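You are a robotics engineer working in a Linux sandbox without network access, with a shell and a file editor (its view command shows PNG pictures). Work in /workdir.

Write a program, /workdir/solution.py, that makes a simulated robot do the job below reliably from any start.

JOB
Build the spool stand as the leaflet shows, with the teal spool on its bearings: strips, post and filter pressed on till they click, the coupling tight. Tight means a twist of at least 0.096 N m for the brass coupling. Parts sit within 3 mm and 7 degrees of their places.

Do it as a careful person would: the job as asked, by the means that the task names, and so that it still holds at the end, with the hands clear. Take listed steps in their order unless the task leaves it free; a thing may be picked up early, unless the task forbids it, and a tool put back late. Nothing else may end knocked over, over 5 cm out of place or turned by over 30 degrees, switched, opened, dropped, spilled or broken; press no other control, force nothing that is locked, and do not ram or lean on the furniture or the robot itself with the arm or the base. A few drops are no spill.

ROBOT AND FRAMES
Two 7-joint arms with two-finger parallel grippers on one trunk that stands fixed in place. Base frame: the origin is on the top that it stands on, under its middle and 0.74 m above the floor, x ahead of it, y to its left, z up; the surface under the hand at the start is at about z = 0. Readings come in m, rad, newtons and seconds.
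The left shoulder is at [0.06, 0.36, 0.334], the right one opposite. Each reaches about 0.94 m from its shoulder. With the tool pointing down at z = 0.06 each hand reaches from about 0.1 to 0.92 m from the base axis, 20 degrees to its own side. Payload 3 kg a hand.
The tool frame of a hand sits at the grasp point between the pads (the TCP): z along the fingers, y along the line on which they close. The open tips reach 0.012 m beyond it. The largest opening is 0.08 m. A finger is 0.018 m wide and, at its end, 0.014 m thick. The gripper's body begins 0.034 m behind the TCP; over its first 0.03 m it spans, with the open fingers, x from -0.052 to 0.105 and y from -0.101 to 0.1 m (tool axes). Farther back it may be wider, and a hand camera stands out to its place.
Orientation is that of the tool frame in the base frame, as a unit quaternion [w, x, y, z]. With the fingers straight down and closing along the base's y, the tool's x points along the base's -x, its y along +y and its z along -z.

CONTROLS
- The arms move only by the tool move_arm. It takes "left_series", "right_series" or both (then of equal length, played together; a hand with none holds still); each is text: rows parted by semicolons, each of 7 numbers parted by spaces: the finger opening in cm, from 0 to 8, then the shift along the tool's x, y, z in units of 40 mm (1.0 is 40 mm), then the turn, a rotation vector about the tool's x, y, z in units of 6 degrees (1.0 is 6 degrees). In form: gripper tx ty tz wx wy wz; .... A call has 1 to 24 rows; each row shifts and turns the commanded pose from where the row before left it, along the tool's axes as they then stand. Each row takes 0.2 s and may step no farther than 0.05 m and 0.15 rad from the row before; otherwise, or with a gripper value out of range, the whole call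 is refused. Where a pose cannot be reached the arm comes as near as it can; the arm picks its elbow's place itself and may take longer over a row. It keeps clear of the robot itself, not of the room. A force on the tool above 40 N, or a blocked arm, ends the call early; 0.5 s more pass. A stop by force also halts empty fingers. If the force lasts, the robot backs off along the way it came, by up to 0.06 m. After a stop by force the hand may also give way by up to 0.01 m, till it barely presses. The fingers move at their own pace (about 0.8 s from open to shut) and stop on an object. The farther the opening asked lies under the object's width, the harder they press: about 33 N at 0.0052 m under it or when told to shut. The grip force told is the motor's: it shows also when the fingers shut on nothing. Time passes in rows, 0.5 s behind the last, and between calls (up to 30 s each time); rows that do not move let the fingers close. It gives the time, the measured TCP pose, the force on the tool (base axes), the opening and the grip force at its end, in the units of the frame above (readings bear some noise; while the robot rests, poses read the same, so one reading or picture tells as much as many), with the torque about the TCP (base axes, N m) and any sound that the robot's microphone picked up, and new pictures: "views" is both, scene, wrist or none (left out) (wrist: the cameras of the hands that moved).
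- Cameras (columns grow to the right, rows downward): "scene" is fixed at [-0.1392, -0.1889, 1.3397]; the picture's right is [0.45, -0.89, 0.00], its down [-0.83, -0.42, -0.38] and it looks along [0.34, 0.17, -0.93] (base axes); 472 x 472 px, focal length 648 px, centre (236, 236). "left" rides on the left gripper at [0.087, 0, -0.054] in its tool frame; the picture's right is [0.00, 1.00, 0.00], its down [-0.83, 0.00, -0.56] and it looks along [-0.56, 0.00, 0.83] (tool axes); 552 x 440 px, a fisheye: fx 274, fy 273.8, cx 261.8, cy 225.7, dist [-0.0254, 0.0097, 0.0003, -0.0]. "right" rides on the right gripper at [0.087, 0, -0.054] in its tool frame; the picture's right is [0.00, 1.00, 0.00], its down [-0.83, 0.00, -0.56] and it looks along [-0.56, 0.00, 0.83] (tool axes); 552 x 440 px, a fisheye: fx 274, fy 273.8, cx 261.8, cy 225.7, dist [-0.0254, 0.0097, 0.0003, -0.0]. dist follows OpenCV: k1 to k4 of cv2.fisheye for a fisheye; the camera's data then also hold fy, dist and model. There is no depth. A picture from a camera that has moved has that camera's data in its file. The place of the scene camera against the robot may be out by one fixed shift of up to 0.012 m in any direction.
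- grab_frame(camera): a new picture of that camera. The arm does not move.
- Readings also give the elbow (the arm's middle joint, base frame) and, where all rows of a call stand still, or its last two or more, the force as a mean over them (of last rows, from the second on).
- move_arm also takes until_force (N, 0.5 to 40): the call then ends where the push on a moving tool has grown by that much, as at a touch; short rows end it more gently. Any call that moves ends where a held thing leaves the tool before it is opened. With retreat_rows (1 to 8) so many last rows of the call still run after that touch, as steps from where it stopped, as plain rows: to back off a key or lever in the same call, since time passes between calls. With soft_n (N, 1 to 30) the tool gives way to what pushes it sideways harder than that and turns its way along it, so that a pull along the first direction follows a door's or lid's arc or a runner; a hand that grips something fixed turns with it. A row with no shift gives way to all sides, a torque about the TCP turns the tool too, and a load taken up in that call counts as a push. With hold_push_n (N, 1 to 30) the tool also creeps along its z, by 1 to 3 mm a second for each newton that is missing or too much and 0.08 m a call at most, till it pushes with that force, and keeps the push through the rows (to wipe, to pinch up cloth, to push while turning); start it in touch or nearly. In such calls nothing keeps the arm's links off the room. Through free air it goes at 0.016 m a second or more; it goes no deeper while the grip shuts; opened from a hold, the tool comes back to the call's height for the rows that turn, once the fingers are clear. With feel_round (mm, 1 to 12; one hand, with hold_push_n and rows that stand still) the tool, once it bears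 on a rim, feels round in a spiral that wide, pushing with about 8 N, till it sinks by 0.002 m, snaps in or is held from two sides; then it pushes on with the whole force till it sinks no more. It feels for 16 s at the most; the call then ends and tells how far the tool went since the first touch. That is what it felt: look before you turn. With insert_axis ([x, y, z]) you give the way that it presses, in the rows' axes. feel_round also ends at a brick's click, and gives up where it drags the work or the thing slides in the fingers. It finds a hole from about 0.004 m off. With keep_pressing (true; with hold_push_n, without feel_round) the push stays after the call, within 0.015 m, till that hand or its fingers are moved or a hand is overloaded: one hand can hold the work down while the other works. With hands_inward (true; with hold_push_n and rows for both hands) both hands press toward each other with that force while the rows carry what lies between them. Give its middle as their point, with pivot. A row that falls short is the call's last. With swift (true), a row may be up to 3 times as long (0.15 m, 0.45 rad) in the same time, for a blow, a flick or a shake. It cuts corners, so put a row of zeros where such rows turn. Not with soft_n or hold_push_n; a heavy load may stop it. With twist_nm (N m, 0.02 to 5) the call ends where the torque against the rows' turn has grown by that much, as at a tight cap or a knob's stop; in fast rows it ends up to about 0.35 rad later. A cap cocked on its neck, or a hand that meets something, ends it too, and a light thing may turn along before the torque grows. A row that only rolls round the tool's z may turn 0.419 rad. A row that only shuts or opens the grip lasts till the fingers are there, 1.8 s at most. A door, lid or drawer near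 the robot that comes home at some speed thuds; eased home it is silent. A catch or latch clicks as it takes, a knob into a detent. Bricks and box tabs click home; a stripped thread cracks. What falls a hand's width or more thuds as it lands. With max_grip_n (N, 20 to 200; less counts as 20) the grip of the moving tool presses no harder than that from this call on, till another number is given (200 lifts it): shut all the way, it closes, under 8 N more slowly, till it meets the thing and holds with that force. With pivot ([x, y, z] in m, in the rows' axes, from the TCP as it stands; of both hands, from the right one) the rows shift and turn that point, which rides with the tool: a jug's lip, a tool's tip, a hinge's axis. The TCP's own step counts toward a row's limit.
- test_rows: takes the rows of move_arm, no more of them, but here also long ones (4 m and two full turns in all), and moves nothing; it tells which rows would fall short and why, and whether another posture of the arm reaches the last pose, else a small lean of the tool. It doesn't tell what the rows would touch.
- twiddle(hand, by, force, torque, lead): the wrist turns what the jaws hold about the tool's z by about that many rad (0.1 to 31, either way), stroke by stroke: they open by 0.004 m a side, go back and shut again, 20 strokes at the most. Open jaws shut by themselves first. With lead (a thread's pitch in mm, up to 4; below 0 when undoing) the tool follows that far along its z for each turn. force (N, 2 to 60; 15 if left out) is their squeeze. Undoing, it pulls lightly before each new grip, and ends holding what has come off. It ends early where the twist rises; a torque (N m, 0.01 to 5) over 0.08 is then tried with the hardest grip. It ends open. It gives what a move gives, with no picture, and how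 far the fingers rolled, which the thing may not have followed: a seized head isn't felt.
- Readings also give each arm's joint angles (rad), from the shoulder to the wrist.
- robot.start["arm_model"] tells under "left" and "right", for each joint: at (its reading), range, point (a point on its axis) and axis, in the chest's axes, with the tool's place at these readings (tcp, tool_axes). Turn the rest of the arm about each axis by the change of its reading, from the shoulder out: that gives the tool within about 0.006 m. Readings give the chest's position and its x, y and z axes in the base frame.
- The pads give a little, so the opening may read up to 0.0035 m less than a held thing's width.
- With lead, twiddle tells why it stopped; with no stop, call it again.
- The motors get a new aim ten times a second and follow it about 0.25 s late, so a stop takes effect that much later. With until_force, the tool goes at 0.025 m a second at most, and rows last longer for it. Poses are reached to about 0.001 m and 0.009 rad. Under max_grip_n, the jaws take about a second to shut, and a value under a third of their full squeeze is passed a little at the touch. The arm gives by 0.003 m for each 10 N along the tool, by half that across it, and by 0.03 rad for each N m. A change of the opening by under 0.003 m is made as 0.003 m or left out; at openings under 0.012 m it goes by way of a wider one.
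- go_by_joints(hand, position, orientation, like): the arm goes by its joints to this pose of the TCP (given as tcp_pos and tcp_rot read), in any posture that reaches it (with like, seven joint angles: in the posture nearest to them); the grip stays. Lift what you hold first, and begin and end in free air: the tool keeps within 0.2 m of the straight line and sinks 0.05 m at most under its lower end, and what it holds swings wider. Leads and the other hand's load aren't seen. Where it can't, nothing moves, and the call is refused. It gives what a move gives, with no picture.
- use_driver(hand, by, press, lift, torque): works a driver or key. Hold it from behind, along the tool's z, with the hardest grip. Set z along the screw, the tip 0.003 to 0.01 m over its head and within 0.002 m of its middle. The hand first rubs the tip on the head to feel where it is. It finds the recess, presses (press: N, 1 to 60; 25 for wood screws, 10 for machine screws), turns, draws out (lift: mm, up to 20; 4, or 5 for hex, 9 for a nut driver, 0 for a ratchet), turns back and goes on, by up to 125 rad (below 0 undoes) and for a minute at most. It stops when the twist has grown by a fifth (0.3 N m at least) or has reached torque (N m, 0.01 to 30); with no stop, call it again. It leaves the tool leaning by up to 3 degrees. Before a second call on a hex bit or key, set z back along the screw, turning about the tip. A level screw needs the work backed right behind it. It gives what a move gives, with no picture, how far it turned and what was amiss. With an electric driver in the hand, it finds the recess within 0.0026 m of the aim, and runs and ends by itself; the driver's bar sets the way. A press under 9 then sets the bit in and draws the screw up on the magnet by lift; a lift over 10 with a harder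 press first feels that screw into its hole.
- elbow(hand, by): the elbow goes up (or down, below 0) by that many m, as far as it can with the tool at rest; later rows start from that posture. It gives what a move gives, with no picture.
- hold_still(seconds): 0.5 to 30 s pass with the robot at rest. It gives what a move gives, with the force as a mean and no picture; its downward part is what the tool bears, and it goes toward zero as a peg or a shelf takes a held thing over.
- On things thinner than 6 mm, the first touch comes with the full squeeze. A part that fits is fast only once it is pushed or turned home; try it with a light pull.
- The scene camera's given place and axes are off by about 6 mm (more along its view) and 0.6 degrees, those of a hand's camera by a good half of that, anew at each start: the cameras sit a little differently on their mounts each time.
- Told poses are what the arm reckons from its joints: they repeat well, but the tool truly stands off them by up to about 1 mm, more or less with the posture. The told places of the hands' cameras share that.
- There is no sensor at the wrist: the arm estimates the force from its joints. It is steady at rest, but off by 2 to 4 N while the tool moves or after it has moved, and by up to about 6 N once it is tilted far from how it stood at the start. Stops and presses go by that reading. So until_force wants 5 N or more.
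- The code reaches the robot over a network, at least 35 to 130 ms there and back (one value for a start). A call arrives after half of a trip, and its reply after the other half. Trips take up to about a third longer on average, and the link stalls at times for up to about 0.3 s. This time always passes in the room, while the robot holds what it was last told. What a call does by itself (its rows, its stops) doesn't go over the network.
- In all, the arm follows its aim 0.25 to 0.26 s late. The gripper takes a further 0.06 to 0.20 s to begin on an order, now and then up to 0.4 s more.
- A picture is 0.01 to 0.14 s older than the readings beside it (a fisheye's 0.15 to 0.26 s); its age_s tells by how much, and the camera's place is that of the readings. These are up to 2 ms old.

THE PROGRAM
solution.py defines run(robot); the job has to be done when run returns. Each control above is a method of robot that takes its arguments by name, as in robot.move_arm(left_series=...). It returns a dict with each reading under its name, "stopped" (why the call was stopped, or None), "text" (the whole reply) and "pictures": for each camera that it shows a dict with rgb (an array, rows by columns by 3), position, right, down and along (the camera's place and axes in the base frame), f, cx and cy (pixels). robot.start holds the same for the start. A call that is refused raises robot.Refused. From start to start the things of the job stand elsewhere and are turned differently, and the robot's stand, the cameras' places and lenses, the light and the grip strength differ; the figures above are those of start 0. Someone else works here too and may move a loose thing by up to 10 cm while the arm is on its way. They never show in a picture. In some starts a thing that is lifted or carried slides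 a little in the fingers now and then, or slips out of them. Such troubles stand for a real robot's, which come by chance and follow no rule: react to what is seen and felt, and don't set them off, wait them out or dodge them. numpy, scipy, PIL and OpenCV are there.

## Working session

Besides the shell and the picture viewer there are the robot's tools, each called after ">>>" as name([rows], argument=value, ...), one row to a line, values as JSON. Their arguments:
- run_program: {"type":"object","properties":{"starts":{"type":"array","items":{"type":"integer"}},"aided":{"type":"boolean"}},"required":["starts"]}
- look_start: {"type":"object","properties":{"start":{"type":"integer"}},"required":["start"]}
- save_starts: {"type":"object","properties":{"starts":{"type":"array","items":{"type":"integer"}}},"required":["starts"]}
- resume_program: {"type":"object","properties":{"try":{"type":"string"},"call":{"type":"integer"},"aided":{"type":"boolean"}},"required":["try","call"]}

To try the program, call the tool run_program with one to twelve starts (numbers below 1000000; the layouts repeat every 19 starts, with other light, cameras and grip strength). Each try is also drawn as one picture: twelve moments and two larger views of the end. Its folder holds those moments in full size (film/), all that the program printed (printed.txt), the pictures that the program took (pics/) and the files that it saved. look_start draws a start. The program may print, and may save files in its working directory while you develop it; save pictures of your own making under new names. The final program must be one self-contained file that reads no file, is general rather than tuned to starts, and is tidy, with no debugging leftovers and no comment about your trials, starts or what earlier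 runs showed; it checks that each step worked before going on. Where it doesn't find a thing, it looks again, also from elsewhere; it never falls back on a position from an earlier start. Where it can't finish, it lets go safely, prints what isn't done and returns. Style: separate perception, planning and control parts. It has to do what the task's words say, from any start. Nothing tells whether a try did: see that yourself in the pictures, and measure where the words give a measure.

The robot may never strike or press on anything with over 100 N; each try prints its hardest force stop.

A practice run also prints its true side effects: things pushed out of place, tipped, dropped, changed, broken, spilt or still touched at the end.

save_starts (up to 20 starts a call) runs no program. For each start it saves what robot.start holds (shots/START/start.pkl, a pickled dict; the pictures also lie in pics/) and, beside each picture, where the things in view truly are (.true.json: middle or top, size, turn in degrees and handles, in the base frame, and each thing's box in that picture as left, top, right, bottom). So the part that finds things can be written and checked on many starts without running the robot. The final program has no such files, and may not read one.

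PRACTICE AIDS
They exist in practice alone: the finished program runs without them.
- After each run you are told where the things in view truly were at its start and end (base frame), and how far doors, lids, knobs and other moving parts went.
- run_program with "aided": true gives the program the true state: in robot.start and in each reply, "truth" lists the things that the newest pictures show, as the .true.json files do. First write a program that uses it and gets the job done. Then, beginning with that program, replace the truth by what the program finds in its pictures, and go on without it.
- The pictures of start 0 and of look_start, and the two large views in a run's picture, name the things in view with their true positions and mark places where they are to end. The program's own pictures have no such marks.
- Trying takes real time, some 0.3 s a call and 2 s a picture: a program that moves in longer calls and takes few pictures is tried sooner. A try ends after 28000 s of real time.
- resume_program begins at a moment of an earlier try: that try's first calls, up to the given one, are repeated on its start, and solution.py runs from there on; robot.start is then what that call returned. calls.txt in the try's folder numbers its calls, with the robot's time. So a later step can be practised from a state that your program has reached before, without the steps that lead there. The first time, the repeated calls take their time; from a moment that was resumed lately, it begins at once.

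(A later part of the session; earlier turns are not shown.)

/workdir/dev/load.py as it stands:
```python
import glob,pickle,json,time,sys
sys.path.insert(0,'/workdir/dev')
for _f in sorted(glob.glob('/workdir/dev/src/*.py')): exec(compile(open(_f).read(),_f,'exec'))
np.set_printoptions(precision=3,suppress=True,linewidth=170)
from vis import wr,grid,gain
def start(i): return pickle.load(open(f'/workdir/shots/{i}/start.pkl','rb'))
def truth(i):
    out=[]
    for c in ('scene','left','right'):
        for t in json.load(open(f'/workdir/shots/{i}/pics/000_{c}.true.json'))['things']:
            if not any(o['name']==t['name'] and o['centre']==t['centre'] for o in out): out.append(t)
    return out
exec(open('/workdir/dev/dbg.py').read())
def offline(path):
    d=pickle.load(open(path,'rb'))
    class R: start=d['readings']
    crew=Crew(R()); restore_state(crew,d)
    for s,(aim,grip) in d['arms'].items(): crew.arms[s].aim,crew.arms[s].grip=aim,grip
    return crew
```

```bash
cd /workdir; ls; ls dev dev/src; wc -l dev/src/*
```

```text
data
dev
pics
runs
shots
solution.py
start0
tmp
dev:
build.py
dbg.py
ed.py
fits.py
harness.py
kin0.py
last.sh
lib0.py
load.py
mkcells.py
plot.py
refine.py
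src
src_ctx5
t1.py
t_find.py
t_fit.py
t_plan.py
vis.py
x1.py
x2.py
x_strip.py
x_survey.py
xlib.py

dev/src:
00_head.py
10_hand.py
15_shapes.py
16_kit.py
20_fit.py
25_find.py
30_cell.py
40_kin.py
45_grasps.py
50_plans.py
60_arm.py
65_crew.py
70_skills.py
  164 dev/src/00_head.py
   27 dev/src/10_hand.py
   85 dev/src/15_shapes.py
   70 dev/src/16_kit.py
  261 dev/src/20_fit.py
  114 dev/src/25_find.py
  138 dev/src/30_cell.py
  314 dev/src/40_kin.py
  139 dev/src/45_grasps.py
  250 dev/src/50_plans.py
  110 dev/src/60_arm.py
  148 dev/src/65_crew.py
  104 dev/src/70_skills.py
 1924 total
```

```bash
cd /workdir; cat dev/src/30_cell.py dev/src/45_grasps.py
```

```text
# ======================================================================================
# What is known of the room and the things in it
# ======================================================================================

TABLE = Boxes.spans((-400, 1200, -1500, 1500, -100, 0))
CAMERA_POLE = Boxes.spans((-60, 48, -48, 48, 0, 70), (-150, 55, -45, 45, 70, 130), (-250, 20, -120, 45, 130, 1300))


CHOCK = Boxes.spans((-54, 54, -84, -61, -38, 38))       # in the spool's axes
HOLDER = Boxes.spans((-22, 22, -22, 22, -14.5, -4))     # what stays of the holder under a bearing, in its axes

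# How far seated parts may be off their places.
PLAY = {"frame": (0.2, 0.2, 0.1, 0.2, 1.5, 0.2), "post": (0.2, 0.3), "coupling": (0.2, 0.2, 0.6, 0.3, 0.3, 8)}


class Part(Body):
    """A body of the kit; while a hand holds it, with its grasp."""

    def __init__(self, kind, pose):
        super().__init__(kind.shape, pose, LYING)
        self.kind, self.name, self.grasp = kind, kind.name, None

    def hand_to(self, carrier, pose, *spread):
        self.carrier, self.place = carrier, Guess(pose, spread)

    def boxes(self):
        return self.shape.boxes.moved(self.pose())


class Cell:
    """The fixed obstacles and the parts."""

    def __init__(self, hands):
        """Till the survey has told more, only the air between and above the hands counts as free."""
        self.left_edge = max(hands["left"][1, 3] + 0.125, 0.49)
        self.far_edge = max(hand[0, 3] for hand in hands.values()) + 0.07
        self.fixtures = Boxes.spans((100, 1200, -1500, 1500, 0, 190))
        self.stands = Boxes()   # the chock and the holder
        self.parts = []
        self.fitted = {}        # the part of each step that is done
        self.hints = []         # places near which lost parts may be

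    @property
    def base(self):
        return self.of_kind("base")[0]

    def bare(self, base_pose):
        """A cell like this one with only the spool in it, and the base at that pose."""
        twin = copy.copy(self)
        twin.parts, twin.fitted = [Part(KINDS["base"], base_pose)] + self.of_kind("spool"), {}
        return twin

    def enter(self, kind, pose):
        part = Part(kind, pose)
        self.parts.append(part)
        if kind.name == "spool" or kind.name == "bearing" and pose[2, 3] > 0.01:
            self.stands = self.stands + (CHOCK if kind.name == "spool" else HOLDER).moved(pose)
        return part

    def seat(self, part, seat, spin=UPRIGHT):
        part.hand_to(seat.carrier, seat.pose @ spin, *PLAY.get(part.name, (0, 0)))
        self.fitted[seat.step] = part

    def lose(self, part, near):
        """Forgets a part that is not where it was thought to be, and all that sat on it."""
        for other in [other for other in self.parts if other.carrier is part]:
            self.lose(other, near)
        self.parts.remove(part)
        self.fitted = {step: other for step, other in self.fitted.items() if other is not part}
        self.hints.append(np.array([near[0], near[1], 0]))

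    def missing(self):
        return [kind for kind in KINDS.values() if len(self.of_kind(kind.name)) < kind.count]

    def of_kind(self, name):
        return [part for part in self.parts if part.name == name]

    def held_by(self, side):
        return next((part for part in self.parts if part.carrier == side), None)

    def lying(self, *names):
        """The parts on the table: all but the base, or those with these names."""
        return [part for part in self.parts if part.carrier is None and (part.name in names if names else part.name != "base")]

    def standing(self):
        return [part for part in self.parts if part.carrier not in SIDES]

    def rails(self):
        """The frames in the base with what sits on them."""
        return [part for part in self.fitted.values() if part.name in ("frame", "bearing", "strip")]

    def room(self):
        walls = Boxes.spans((-400, 1200, self.left_edge / MM + 5, 2000, 0, 1500), (self.far_edge / MM + 5, 2000, -1500, 1500, 0, 1500))
        return CAMERA_POLE + walls + self.fixtures + self.stands

    def obstacles(self, without=(), table=TABLE):
        return sum((part.boxes() for part in self.standing() if part not in without), table + self.room())

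    def is_open_table(self, body):
        """Whether a body lies on the table, clear of the fixtures and of the other parts."""
        middle = body.middle()
        others = [part for part in self.standing() if part.name != "base" or middle[2] < BASE_TOP * MM]
        boxes = sum((part.boxes() for part in others), self.fixtures + CAMERA_POLE)
        return -0.1 < middle[0] < self.far_edge and middle[1] < self.left_edge and boxes.distances(middle[None]).min() > 3 * MM


def furnish(cell, views, far_views):
    """Enters the walls, the leaflet, the base and the spool into the cell."""
    left_edge, far_edge = find_table_edges(views + far_views)
    bases, spools = (find(KINDS[name], views) for name in ("base", "spool"))
    if None in (left_edge, far_edge) or not bases or bases[0][0] < 0.6 or not spools or spools[0][0] < 0.5:
        raise Trouble("the table's edges, the base or the spool are not in sight")
    base, spool = bases[0][1], spools[0][1]
    score, leaflet = find_leaflet(views, far_edge, base.middle()[1])
    if score < 0.4:
        raise Trouble("the leaflet is not in sight")
    # To the right of the spool lie the things of another job, with a leaflet of their own.
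    corner = apply(leaflet.pose(), (0.21, 0, 0))
    other_leaflet = Boxes.spans((0, 900, 0, 324, -200, 2)).moved(shift(*corner) @ turn(z=-np.pi / 2) @ turn(x=LEAFLET_SLOPE))
    other_things = Boxes.spans((250, 600, -1200, spool.middle()[1] / MM - 75, 0, 45))
    cell.left_edge, cell.far_edge = left_edge, far_edge
    cell.fixtures = LEAFLET.boxes.moved(leaflet.pose()) + other_leaflet + other_things
    cell.enter(KINDS["base"], base.pose())
    cell.enter(KINDS["spool"], label_first(views, spool))


def label_first(views, spool):
    """The spool's pose with its axis towards its label."""
    return spool.pose() @ turn(y=np.pi * (label_side(views, spool) < 0))


def find_loose(cell, kind, views, rests=None):
    """Enters the missing parts of this kind that the views show on the open table."""
    for score, body in find(kind, views, cell.standing(), rests):
        if score > 0.3 and kind in cell.missing() and cell.is_open_table(body):
            cell.enter(kind, label_first(views, body) if kind.name == "spool" else body.pose())


# ======================================================================================
# Planning: grasps and seats
# ======================================================================================

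X, Y, Z = np.eye(3)


class Grasp:
    """Where the tool is in a part's own frame, how wide the part is there, and how far the fingers open for it."""

    def __init__(self, tip, approach, camera, width, tilt=0.0, spare=8.0):
        """tip: the deepest point of the finger tips, in mm. A tilt above zero, in degrees, raises the camera."""
        raised = 9 * MM * abs(np.sin(tilt * DEG))
        square = from_axes(np.cross(approach, camera), approach, np.multiply(tip, MM))
        self.pose = square @ shift(z=-raised) @ turn(y=tilt * DEG) @ shift(z=-TIP)
        self.width, self.opening, self.tilt, self.camera = width * MM, min(width + spare, 80) * MM, tilt, camera

    def hand(self, opening):
        return (PALM + WRIST + finger_boxes(opening)).moved(self.pose)


def either_way(tip, approach, camera, width, tilts=(0, 20, -20)):
    """The grasp with the camera on either side, at several tilts."""
    return [Grasp(tip, approach, s * camera, width, tilt) for s in (1, -1) for tilt in tilts]


def spins(count):
    return [turn(z=2 * np.pi * k / count) for k in range(count)]


class Handling:
    """The grasps of a kind of part, and the turns that leave it the same.

    A hold is one with which it can be fitted, a pick one from which the other hand can take it with a hold, and a
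    spare grasp one that only serves to move it on the table.
    """

    def __init__(self, symmetries, holds, picks=(), spares=()):
        self.symmetries, self.holds, self.picks, self.spares = symmetries, holds, list(picks), list(spares)


def room_between(pick, hold, tool=None):
    """The room between the bodies of two hands on one part; none if their fingers meet. tool: where the pick truly is."""
    giver = pick.hand(pick.opening).moved(np.eye(4) if tool is None else tool @ inverse(pick.pose))
    gaps = giver.gaps(hold.hand(hold.opening))
    room = min(gaps[:-4].min(), gaps[:, :-4].min())
    return room if gaps.min() > 1.5 * MM and room > 6 * MM else 0


STROKE = np.pi / 3      # by how much the coupling is turned at a time
STRIP_PITCH = 6.5       # by how many degrees a strip is held up at one end while its other end goes on

HANDLING = {
    "base": Handling([UPRIGHT], [], spares=[Grasp((0, 88, 2), -Z, s * Y, 65, tilt, 14) for s in (1, -1) for tilt in (0, 12, -12)]),
    "frame": Handling([UPRIGHT], [Grasp((0, 1, 4), -Y, s * X, 8, tilt, 7) for s in (1, -1) for tilt in (0, 15, -15)],
                      [Grasp((0, -9.5, 9.5), -Z, -Y, 28, tilt) for tilt in (-10, -20, -30)],
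                      either_way((0, -9.5, 9.5), -Z, Y, 28) + either_way((0, -10.75, 1.2), -Z, X, 48.5)),
    "bearing": Handling(spins(12), [Grasp((0, -10, -4.8), -Y, -Z, 22, tilt, 6) for tilt in (-20, -30)],
                        [Grasp((0, 0, -2.7), -Z, s * X, 22, 0, 6) for s in (1, -1)]),
    "strip": Handling(spins(2), [Grasp((end * 42, 6.5, 4.5), -Y, s * end * X, 9, -s * (lean + STRIP_PITCH), 7)
                                 for end in (1, -1) for s in (1, -1) for lean in (0, 12, 24)],
                      [Grasp((s * x, 0, 1.2), -Z, s * X, 28, tilt) for s in (1, -1) for x in (0, 30) for tilt in (0, -15, -28)],
                      [grasp for x in (0, 30) for grasp in either_way((x, 0, 1.2), -Z, X, 28, (0, 20, 35))]),
    "post": Handling(spins(2), [Grasp((0, 0, 52), -Z, s * X, 20, tilt) for s in (1, -1) for tilt in (0, 15)],
                     [Grasp((0, -7, 24), -Y, -Z, 26, tilt) for tilt in (0, -15, -28)],
                     [grasp for z in (20, 48) for grasp in either_way((0, -7, z), -Y, Z, 26)]),
    "coupling": Handling(spins(6), [Grasp((0, 0, 6.5), -Z, X, 18)],
                         [Grasp((0, -7, -4), -Y, -Z, 20.8, tilt) for tilt in (-10, -20)],
                         either_way((0, -7, 6), -Y, Z, 20.8) + either_way((0, -7, 11.5), -Y, X, 23)),
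    "filter": Handling(spins(12), [Grasp((0, 0, 12), -Z, X, 22)],
                       [Grasp((0, -8, 0), -Y, -Z, 22, tilt) for tilt in (-10, -20)],
                       either_way((0, -8, 11), -Y, Z, 22) + either_way((0, -8, 14), -Y, X, 28)),
    "spool": Handling([UPRIGHT], [Grasp((0, 46, 0), -Y, s * X, 56, tilt, 16) for s in (1, -1) for tilt in (0, 20)]),
}


def strip_end(hold):
    """The end of the strip at which a hold is."""
    return np.sign(hold.pose[0, 3])


def pinches(end):
    """Grasps, in a frame's axes, that take frame and strip together over the pin at that end."""
    grasps = []
    for s, lean in itertools.product((1, -1), (20, 30, 42, 52)):
        grasps.append(Grasp((0, 0, 0), -Y, s * end * X, 27, -s * lean, 14))
        grasps[-1].pose = shift(end * 43 * MM, 2 * MM, 15 * MM) @ pose_of(grasps[-1].pose[:3, :3]) @ shift(z=-3 * MM)
    return grasps


def over_strip(hold, height, out):
    """The tool, in a frame's axes, over the end of the strip that was held; height of its tips and place across in mm."""
    end = strip_end(hold)
    tilt = np.sign(hold.tilt) * max(abs(hold.tilt), 12)
    return Grasp((end * 38, height, out), -Y, hold.camera, 27, tilt).pose


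class Seat:
    """Where a part belongs on its carrier, and the way there: offsets in the carrier's axes, in mm, the farthest first."""

    def __init__(self, step, carrier, pose, *way):
        self.step, self.name, self.carrier, self.pose, self.way = step, step[0], carrier, pose, np.array(way) * MM

    def at(self, offset=(0, 0, 0)):
        """The part's pose in the base frame when it stands off its place by that much."""
        return self.carrier.pose() @ shift(*offset) @ self.pose


# The leaflet's steps: the kind of part, and where there are several, the side of the base and the end of the frame.
STEPS = ([("frame", side) for side in (1, -1)] + [("bearing", side, end) for side in (1, -1) for end in (1, -1)]
         + [("strip", side) for side in (1, -1)] + [("post",), ("coupling",), ("filter",), ("spool",)])


def seat_of(cell, step):
    """The seat of a step whose carrier is in place."""
    name, side, end = (*step, 0, 0)[:3]
    if name == "frame":
        attitude = turn(z=np.pi * (side < 0)) @ from_axes(Z, X, ((SLOT_X - PLATE / 2) * MM, 0, (BASE_TOP + SHOULDER) * MM))
        return Seat(step, cell.base, shift(y=SLOT_Y * MM) @ attitude, (0, 0, 70), (0, 0, 0))
    if name == "bearing":
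        pose = shift(end * PIN_X * MM, 0, 13 * MM) @ turn(y=np.pi)
        return Seat(step, cell.fitted["frame", side], pose, (0, 50, 19), (0, 0, 19), (0, 0, 0))
    if name == "strip":
        return Seat(step, cell.fitted["frame", side], shift(z=RIB_TOP * MM), (0, 55, 14), (0, 0, 12), (0, 0, 6))
    if name == "post":
        return Seat(step, cell.base, shift(0, SOCKET_Y * MM, 3.5 * MM), (0, 0, 65), (0, 0, 0))
    if name == "coupling":
        return Seat(step, cell.fitted["post",], shift(z=POST_TOP * MM), (0, 0, 50), (0, 0, 0))
    if name == "filter":
        return Seat(step, cell.fitted["coupling",], shift(z=16 * MM), (0, 0, 45), (0, 0, 0))
    return Seat(step, cell.base, shift(0, SLOT_Y * MM, 116.4 * MM) @ from_axes(Z, X), (0, 0, 55), (0, 0, 0))


def pitched(hold):
    """The turn of a strip about its far hole that lifts the end which is held."""
    end = strip_end(hold)
    return shift(-end * PIN_X * MM) @ turn(z=end * STRIP_PITCH * DEG) @ shift(end * PIN_X * MM)
```

```bash
cd /workdir; cat dev/src/50_plans.py; cat dev/t_plan.py
```

```text
# ======================================================================================
# Planning: picking up, handing over and fitting
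# ======================================================================================

PICK_HEIGHT = 0.065
HANDOVER_RUN = 0.055
PINCH_RUN = 0.045
PINCH_OPENING = 0.041


class Pick:
    """A way to come down on a part: the grasp is meant for the part turned by the symmetry."""

    def __init__(self, side, grasp, symmetry, line):
        self.side, self.grasp, self.symmetry, self.line, self.cost = side, grasp, symmetry, line, line.cost


class Fitting:
    """A way to bring a part to its seat; where the other hand helps, with its line and with the frame and grasp of its pinch."""

    def __init__(self, cost, side, hold, symmetry, line, helping=None, pinch=None):
        self.cost, self.side, self.hold, self.symmetry, self.line = cost, side, hold, symmetry, line
        self.helping, self.pinch = helping, pinch


def cheapest(plans):
    return min((plan for plan in plans if plan), key=lambda plan: plan.cost, default=None)


def plan_pick(cell, kinematics, side, part, grasp, pose=None):
    """The easiest way to come down on the part, where it is or at that pose, with this grasp; or None."""
    clearance = Clearance(kinematics[side], grasp.opening, cell.obstacles([part]))
    plans = []
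    for symmetry in HANDLING[part.name].symmetries:
        tool = (part.pose() if pose is None else pose) @ symmetry @ grasp.pose
        line = (tool @ turn(y=-grasp.tilt * DEG))[2, 2] < -0.95 and plan_line(clearance, [shift(z=PICK_HEIGHT) @ tool, tool])
        plans.append(line and Pick(side, grasp, symmetry, line))
    return cheapest(plans)


def helping_lines(cell, kinematics, side, places):
    """The lines on which this hand can come to pinch frames at these ends, each with its frame and its grasp."""
    lines = {}
    for frame, end in places:
        for pinch in pinches(end):
            tool = frame.pose() @ pinch.pose
            clearance = Clearance(kinematics[side], pinch.opening, cell.obstacles(cell.rails()))
            for line in plan_lines(clearance, [tool @ shift(z=-PINCH_RUN), tool], tries=4, variety=0.4):
                lines[line] = frame, pinch
    return lines


def fitting_ways(seat, hold, in_part):
    """The tool poses with which a part can be fitted, for each symmetry that leaves the hand above it."""
    if seat.name == "strip":
        held = [seat.at(offset) @ pitched(hold) @ in_part for offset in seat.way]
        yield UPRIGHT, held + [seat.carrier.pose() @ over_strip(hold, height, 16) for height in (27, -3)]
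        return
    for symmetry in HANDLING[seat.name].symmetries:
        tools = [seat.at(offset) @ symmetry @ in_part for offset in seat.way]
        if (seat.at() @ symmetry @ hold.pose)[2, 2] < -0.75:
            yield symmetry, tools + [tools[-1] @ turn(z=STROKE)] * (seat.name == "coupling")


def plan_fittings(cell, kinematics, seat, side, holds, part=None):
    """For each of the holds, the easiest way for this hand to fit a part. If the part is given, it is already in the hand."""
    fittings, helpers = [], {}
    for hold in holds:
        ways = fitting_ways(seat, hold, inverse(part.place.pose) if part else hold.pose)
        if seat.name == "strip":
            clearance = Clearance(kinematics[side], PINCH_OPENING, cell.obstacles(cell.rails()))
            places = ((seat.carrier, -strip_end(hold)),)
        else:
            clearance = Clearance(kinematics[side], hold.opening, cell.obstacles())
            places = tuple((cell.fitted["frame", s], -s) for s in (1, -1) if seat.name == "coupling")
        if not places:
            lines = [(symmetry, plan_line(clearance, tools), 2 * (1 + tools[0][2, 2])) for symmetry, tools in ways]
            fittings.append(cheapest(line and Fitting(line.cost + slant, side, hold, symmetry, line) for symmetry, line, slant in lines))
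            continue
        lines = {line: symmetry for symmetry, tools in ways for line in plan_lines(clearance, tools, tries=4, variety=0.4)}
        if lines and places not in helpers:
            helpers[places] = helping_lines(cell, kinematics, OTHER[side], places)
        both = lines and plan_together(list(lines), list(helpers[places]))
        if both:
            cost, line, helping = both
            fittings.append(Fitting(cost, side, hold, lines[line], line, helping, helpers[places][helping]))
    return sorted((fitting for fitting in fittings if fitting), key=lambda fitting: fitting.cost)


def plan_transfers(cell, kinematics, part, fittings, pose=None):
    """The ways to pick the part up for one of the fittings, as (cost, pick, fitting), the best first."""
    picks, plans = {}, []
    for fitting in fittings:
        ways = [(fitting.side, fitting.hold, 0.025)]
        ways += [(OTHER[fitting.side], grasp, room_between(grasp, fitting.hold)) for grasp in HANDLING[part.name].picks]
        for side, grasp, room in ways:
            if room and (side, grasp) not in picks:
                picks[side, grasp] = plan_pick(cell, kinematics, side, part, grasp, pose)
            if room and picks[side, grasp]:
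                plans.append((picks[side, grasp].cost + fitting.cost + 40 * max(0.025 - room, 0), picks[side, grasp], fitting))
    return sorted(plans, key=lambda plan: plan[0])


def plan_handover(clearances, giver, in_part, hold, rng, wanted=12):
    """A pose in the air at which one hand can take the part from the other; in_part is the giver's tool in the part's frame.

    Gives (the part's pose, the giver's posture, the taker's posture before it closes in), or None.
    """
    taker, near = OTHER[giver], np.array([0.36, 0, 0.24])
    found = []
    for attempt in range(4000):
        place = near + rng.normal(size=3) * (0.05, 0.07, 0.03) * (1 + attempt / 1500)
        part = pose_of(Rotation.random(rng=rng).as_matrix(), place)
        tools = {giver: part @ in_part, taker: part @ hold.pose}
        if max(tool[2, 2] for tool in tools.values()) > -0.25 or tools["left"][1, 2] > tools["right"][1, 2]:
            continue
        if not all(len(clearances[side].kinematics.postures(tool, 0.3)) for side, tool in tools.items()):
            continue
        away = {side: tool @ shift(z=-HANDOVER_RUN) for side, tool in tools.items()}
        giving = plan_line(clearances[giver], [away[giver], tools[giver]], tries=2)
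        taking = giving and plan_line(clearances[taker].beside(clearances[giver], giving.last), [away[taker], tools[taker]], tries=2)
        if taking:
            found.append((giving.cost + taking.cost + 3 * np.linalg.norm(place - near), part, giving.last, taking.first))
        if len(found) >= wanted:
            break
    return min(found, key=lambda plan: plan[0])[1:] if found else None


def viewpoints(target, distances, slants):
    """Tool poses whose camera has the target well in sight, from these distances and angles off the vertical."""
    for yaw, distance, slant, low in itertools.product(np.arange(18) * 20 * DEG, distances, slants, (-15, 0, 15)):
        tilt = 34 + low - slant
        tool = turn(z=yaw) @ DOWN @ turn(y=tilt * DEG)
        if -28 <= tilt <= 40:
            yield shift(*target - apply(tool @ LENS @ turn(x=-low * DEG), (0, 0, distance))) @ tool


def plan_look(clearance, tools, penalty, near):
    """Of the tool poses, one that is easy to reach and has a small penalty; gives its posture or None."""
    tools = np.array(list(tools))
    tools = tools[clearance.of_hand(tools) > 10 * MM]
    options = []
    for tool in tools:
        postures = clearance.kinematics.postures(tool, 0.15)[:40:4]
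        if len(postures):
            costs = penalty(tool) + clearance.kinematics.strain(postures) + 0.3 * np.linalg.norm(postures - near, axis=1)
            options.append((costs.min(), postures[np.argsort(costs)]))
    for _, postures in sorted(options, key=lambda option: option[0]):
        free = clearance.of_arm(postures) > 10 * MM
        if free.any():
            return postures[free][0]
    return None


# ======================================================================================
# Planning: moving things on the table
# ======================================================================================

WORKPLACE = np.array([0.32, 0.08])      # where both arms work best
AT_EASE = 2.5                           # the cost up to which a fitting is easy


def free_places(cell, part, attitude, keep_off=Boxes(), middle=(0.37, 0.14)):
    """Poses in which the part would lie in this attitude on a free piece of table, those near the middle first."""
    things, rest = cell.obstacles([part], Boxes()) + keep_off, part.kind.resting(attitude)
    spots = np.array(list(itertools.product(np.arange(0.2, 0.52, 0.03), np.arange(-0.18, cell.left_edge - 0.1, 0.03))))
    for spot in spots[np.argsort(np.linalg.norm(spots - middle, axis=1))]:
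        for spin in spins(8):
            pose = shift(*spot) @ spin @ rest
            if part.shape.boxes.moved(pose).gaps(things).min() > 0.025:
                yield pose


def plan_put_down(cell, kinematics, side, part, grasp, pose):
    tool = pose @ grasp.pose
    return plan_line(Clearance(kinematics[side], grasp.opening, cell.obstacles([part])), [shift(z=PICK_HEIGHT) @ tool, tool])


def plan_shifting(cell, kinematics, part, cost_at, keep_off=Boxes(), wanted=5):
    """A way to lay the part elsewhere, at a pose whose cost_at is low: (cost, pick, pose), or None."""
    handling = HANDLING[part.name]
    picks = [plan_pick(cell, kinematics, side, part, grasp) for side in SIDES for grasp in handling.picks + handling.spares]
    picks = sorted((pick for pick in picks if pick), key=lambda pick: pick.cost)[:8]
    plans = []
    for pose in itertools.islice(free_places(cell, part, pose_of(part.pose()[:3, :3]), keep_off), 300 * bool(picks)):
        cost = cost_at(pose)
        for pick in picks if np.isfinite(cost) else ():
            line = plan_put_down(cell, kinematics, pick.side, part, pick.grasp, pose @ pick.symmetry)
            if line:
                plans.append((cost + pick.cost + line.cost, pick, pose @ pick.symmetry))
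                break
        if len(plans) >= wanted:
            break
    return min(plans, key=lambda plan: plan[0], default=None)


def swept(shape, start, goal):
    return sum((shape.boxes.moved(pose) for pose in between(start, goal, 0.015, 0.12)), Boxes())


def plan_drag(cell, kinematics, wanted=8):
    """If the base is badly placed for the work, where to drag it: (pick, pose, the parts in the way), or None."""
    def unease(pose):
        costs = rehearse(cell, kinematics, pose, ("bearing", "strip", "post", "coupling", "filter", "spool"))
        return sum(max(min(*cost, 50) - AT_EASE, 0) + 0.2 * min(*cost, 50) for cost in costs)

    base, start = cell.base, cell.base.pose()
    loose = [part for part in cell.lying() if part.name not in ("spool", "bearing")]
    fixed = cell.obstacles([base] + loose, Boxes())
    options = []
    for x, y, yaw in itertools.product(np.arange(0.26, 0.39, 0.02), np.arange(-0.04, 0.2, 0.02), np.arange(-90, 91, 15) * DEG):
        goal = shift(x, y) @ turn(z=yaw + yaw_of(start))
        effort = 3 * apart(start, goal)[0] + 0.3 * abs(yaw)
        options.append((effort + 8 * np.linalg.norm((x, y) - WORKPLACE), effort, goal))
    best, plan, tried = unease(start), None, []
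    for allowed in (0, 1, 2, 3):
        for _, effort, goal in sorted(options, key=lambda option: option[0]):
            if best < AT_EASE + 1.5 * allowed or len(tried) >= wanted * (allowed + 1):
                break
            if any(np.dot(apart(goal, other), (1, 0.07)) < 0.03 for other in tried):
                continue
            way = swept(BASE, start, goal)
            in_the_way = [part for part in loose if way.gaps(part.boxes()).min() < 5 * MM]
            if len(in_the_way) != allowed or way.gaps(fixed).min() < 3 * MM or BASE.boxes.moved(goal).gaps(fixed).min() < 0.015:
                continue
            things = cell.obstacles([base] + in_the_way)
            lines = [(side, grasp, plan_line(Clearance(kinematics[side], grasp.opening, things), [
                shift(z=PICK_HEIGHT) @ start @ grasp.pose, start @ grasp.pose, goal @ grasp.pose]))
                for side in SIDES for grasp in HANDLING["base"].spares]
            pick = cheapest(line and Pick(side, grasp, UPRIGHT, line) for side, grasp, line in lines)
            if pick:
                tried.append(goal)
                cost = unease(goal) + effort + 0.2 * pick.cost + 1.5 * allowed
                if cost < best:
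                    best, plan = cost, (pick, goal, in_the_way)
    return plan


def rehearse(cell, kinematics, base_pose, names):
    """For the steps with these kinds of parts, what the easiest fitting would cost with the base at that pose."""
    model = cell.bare(base_pose)
    for step in STEPS:
        seat = seat_of(model, step)
        if seat.name in names:
            fittings = [cheapest(plan_fittings(model, kinematics, seat, side, HANDLING[seat.name].holds)) for side in SIDES]
            yield [fitting.cost if fitting else np.inf for fitting in fittings]
        model.parts.append(Part(KINDS[seat.name], UPRIGHT))
        model.seat(model.parts[-1], seat)


exec(open('/workdir/dev/load.py').read())
f=lambda v:'  - ' if v==np.inf else f'{v:4.1f}'
for i in map(int,sys.argv[1:]):
    c=cell_of(i); st=start(i); K={s:Kinematics(s,st) for s in SIDES}
    t=time.time(); out=f'{i:2d} '
    plan=plan_drag(c,K)
    if plan:
        pick,goal,way=plan; d,a=apart(c.base.pose(),goal)
        out+=f'drag {pick.side[0]}{pick.cost:.1f} {d/MM:.0f}mm {a/DEG:.0f}deg {[p.name for p in way]} '
        keep=swept(BASE,c.base.pose(),goal)
        for p in way:
            m=plan_shifting(c,K,p,lambda pose:0,keep)
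            if m: p.place.pose=m[2]
            else: out+='NOSHIFT '
        c.base.place.pose=goal
    out+=f'{time.time()-t:.0f}s |'
    for step in STEPS:
        seat=seat_of(c,step)
        F=[x for s in SIDES for x in plan_fittings(c,K,seat,s,HANDLING[seat.name].holds)]
        P=sorted([(*x,p) for p in c.lying(seat.name) for x in plan_transfers(c,K,p,F)[:1]],key=lambda x:x[0])
        part=P[0][3] if P else c.lying(seat.name)[0]
        out+=' '+step[0][:2]+(f'{P[0][0]:.1f}' if P else '-' if F else 'NOFIT')
        if F and (not P or P[0][0]>6):
            M=[(plan_shifting(c,K,p,lambda pose:min([x[0] for x in plan_transfers(c,K,p,F,pose)]+[np.inf])),p) for p in c.lying(seat.name)]
            M=sorted([m for m in M if m[0]],key=lambda m:m[0][0])
            out+=f'(sh{M[0][0][0]:.1f})' if M else '(NOSHIFT)'
            if M: part=M[0][1]
        c.seat(part,seat)
    print(out,f'{time.time()-t:.0f}s',flush=True)
```

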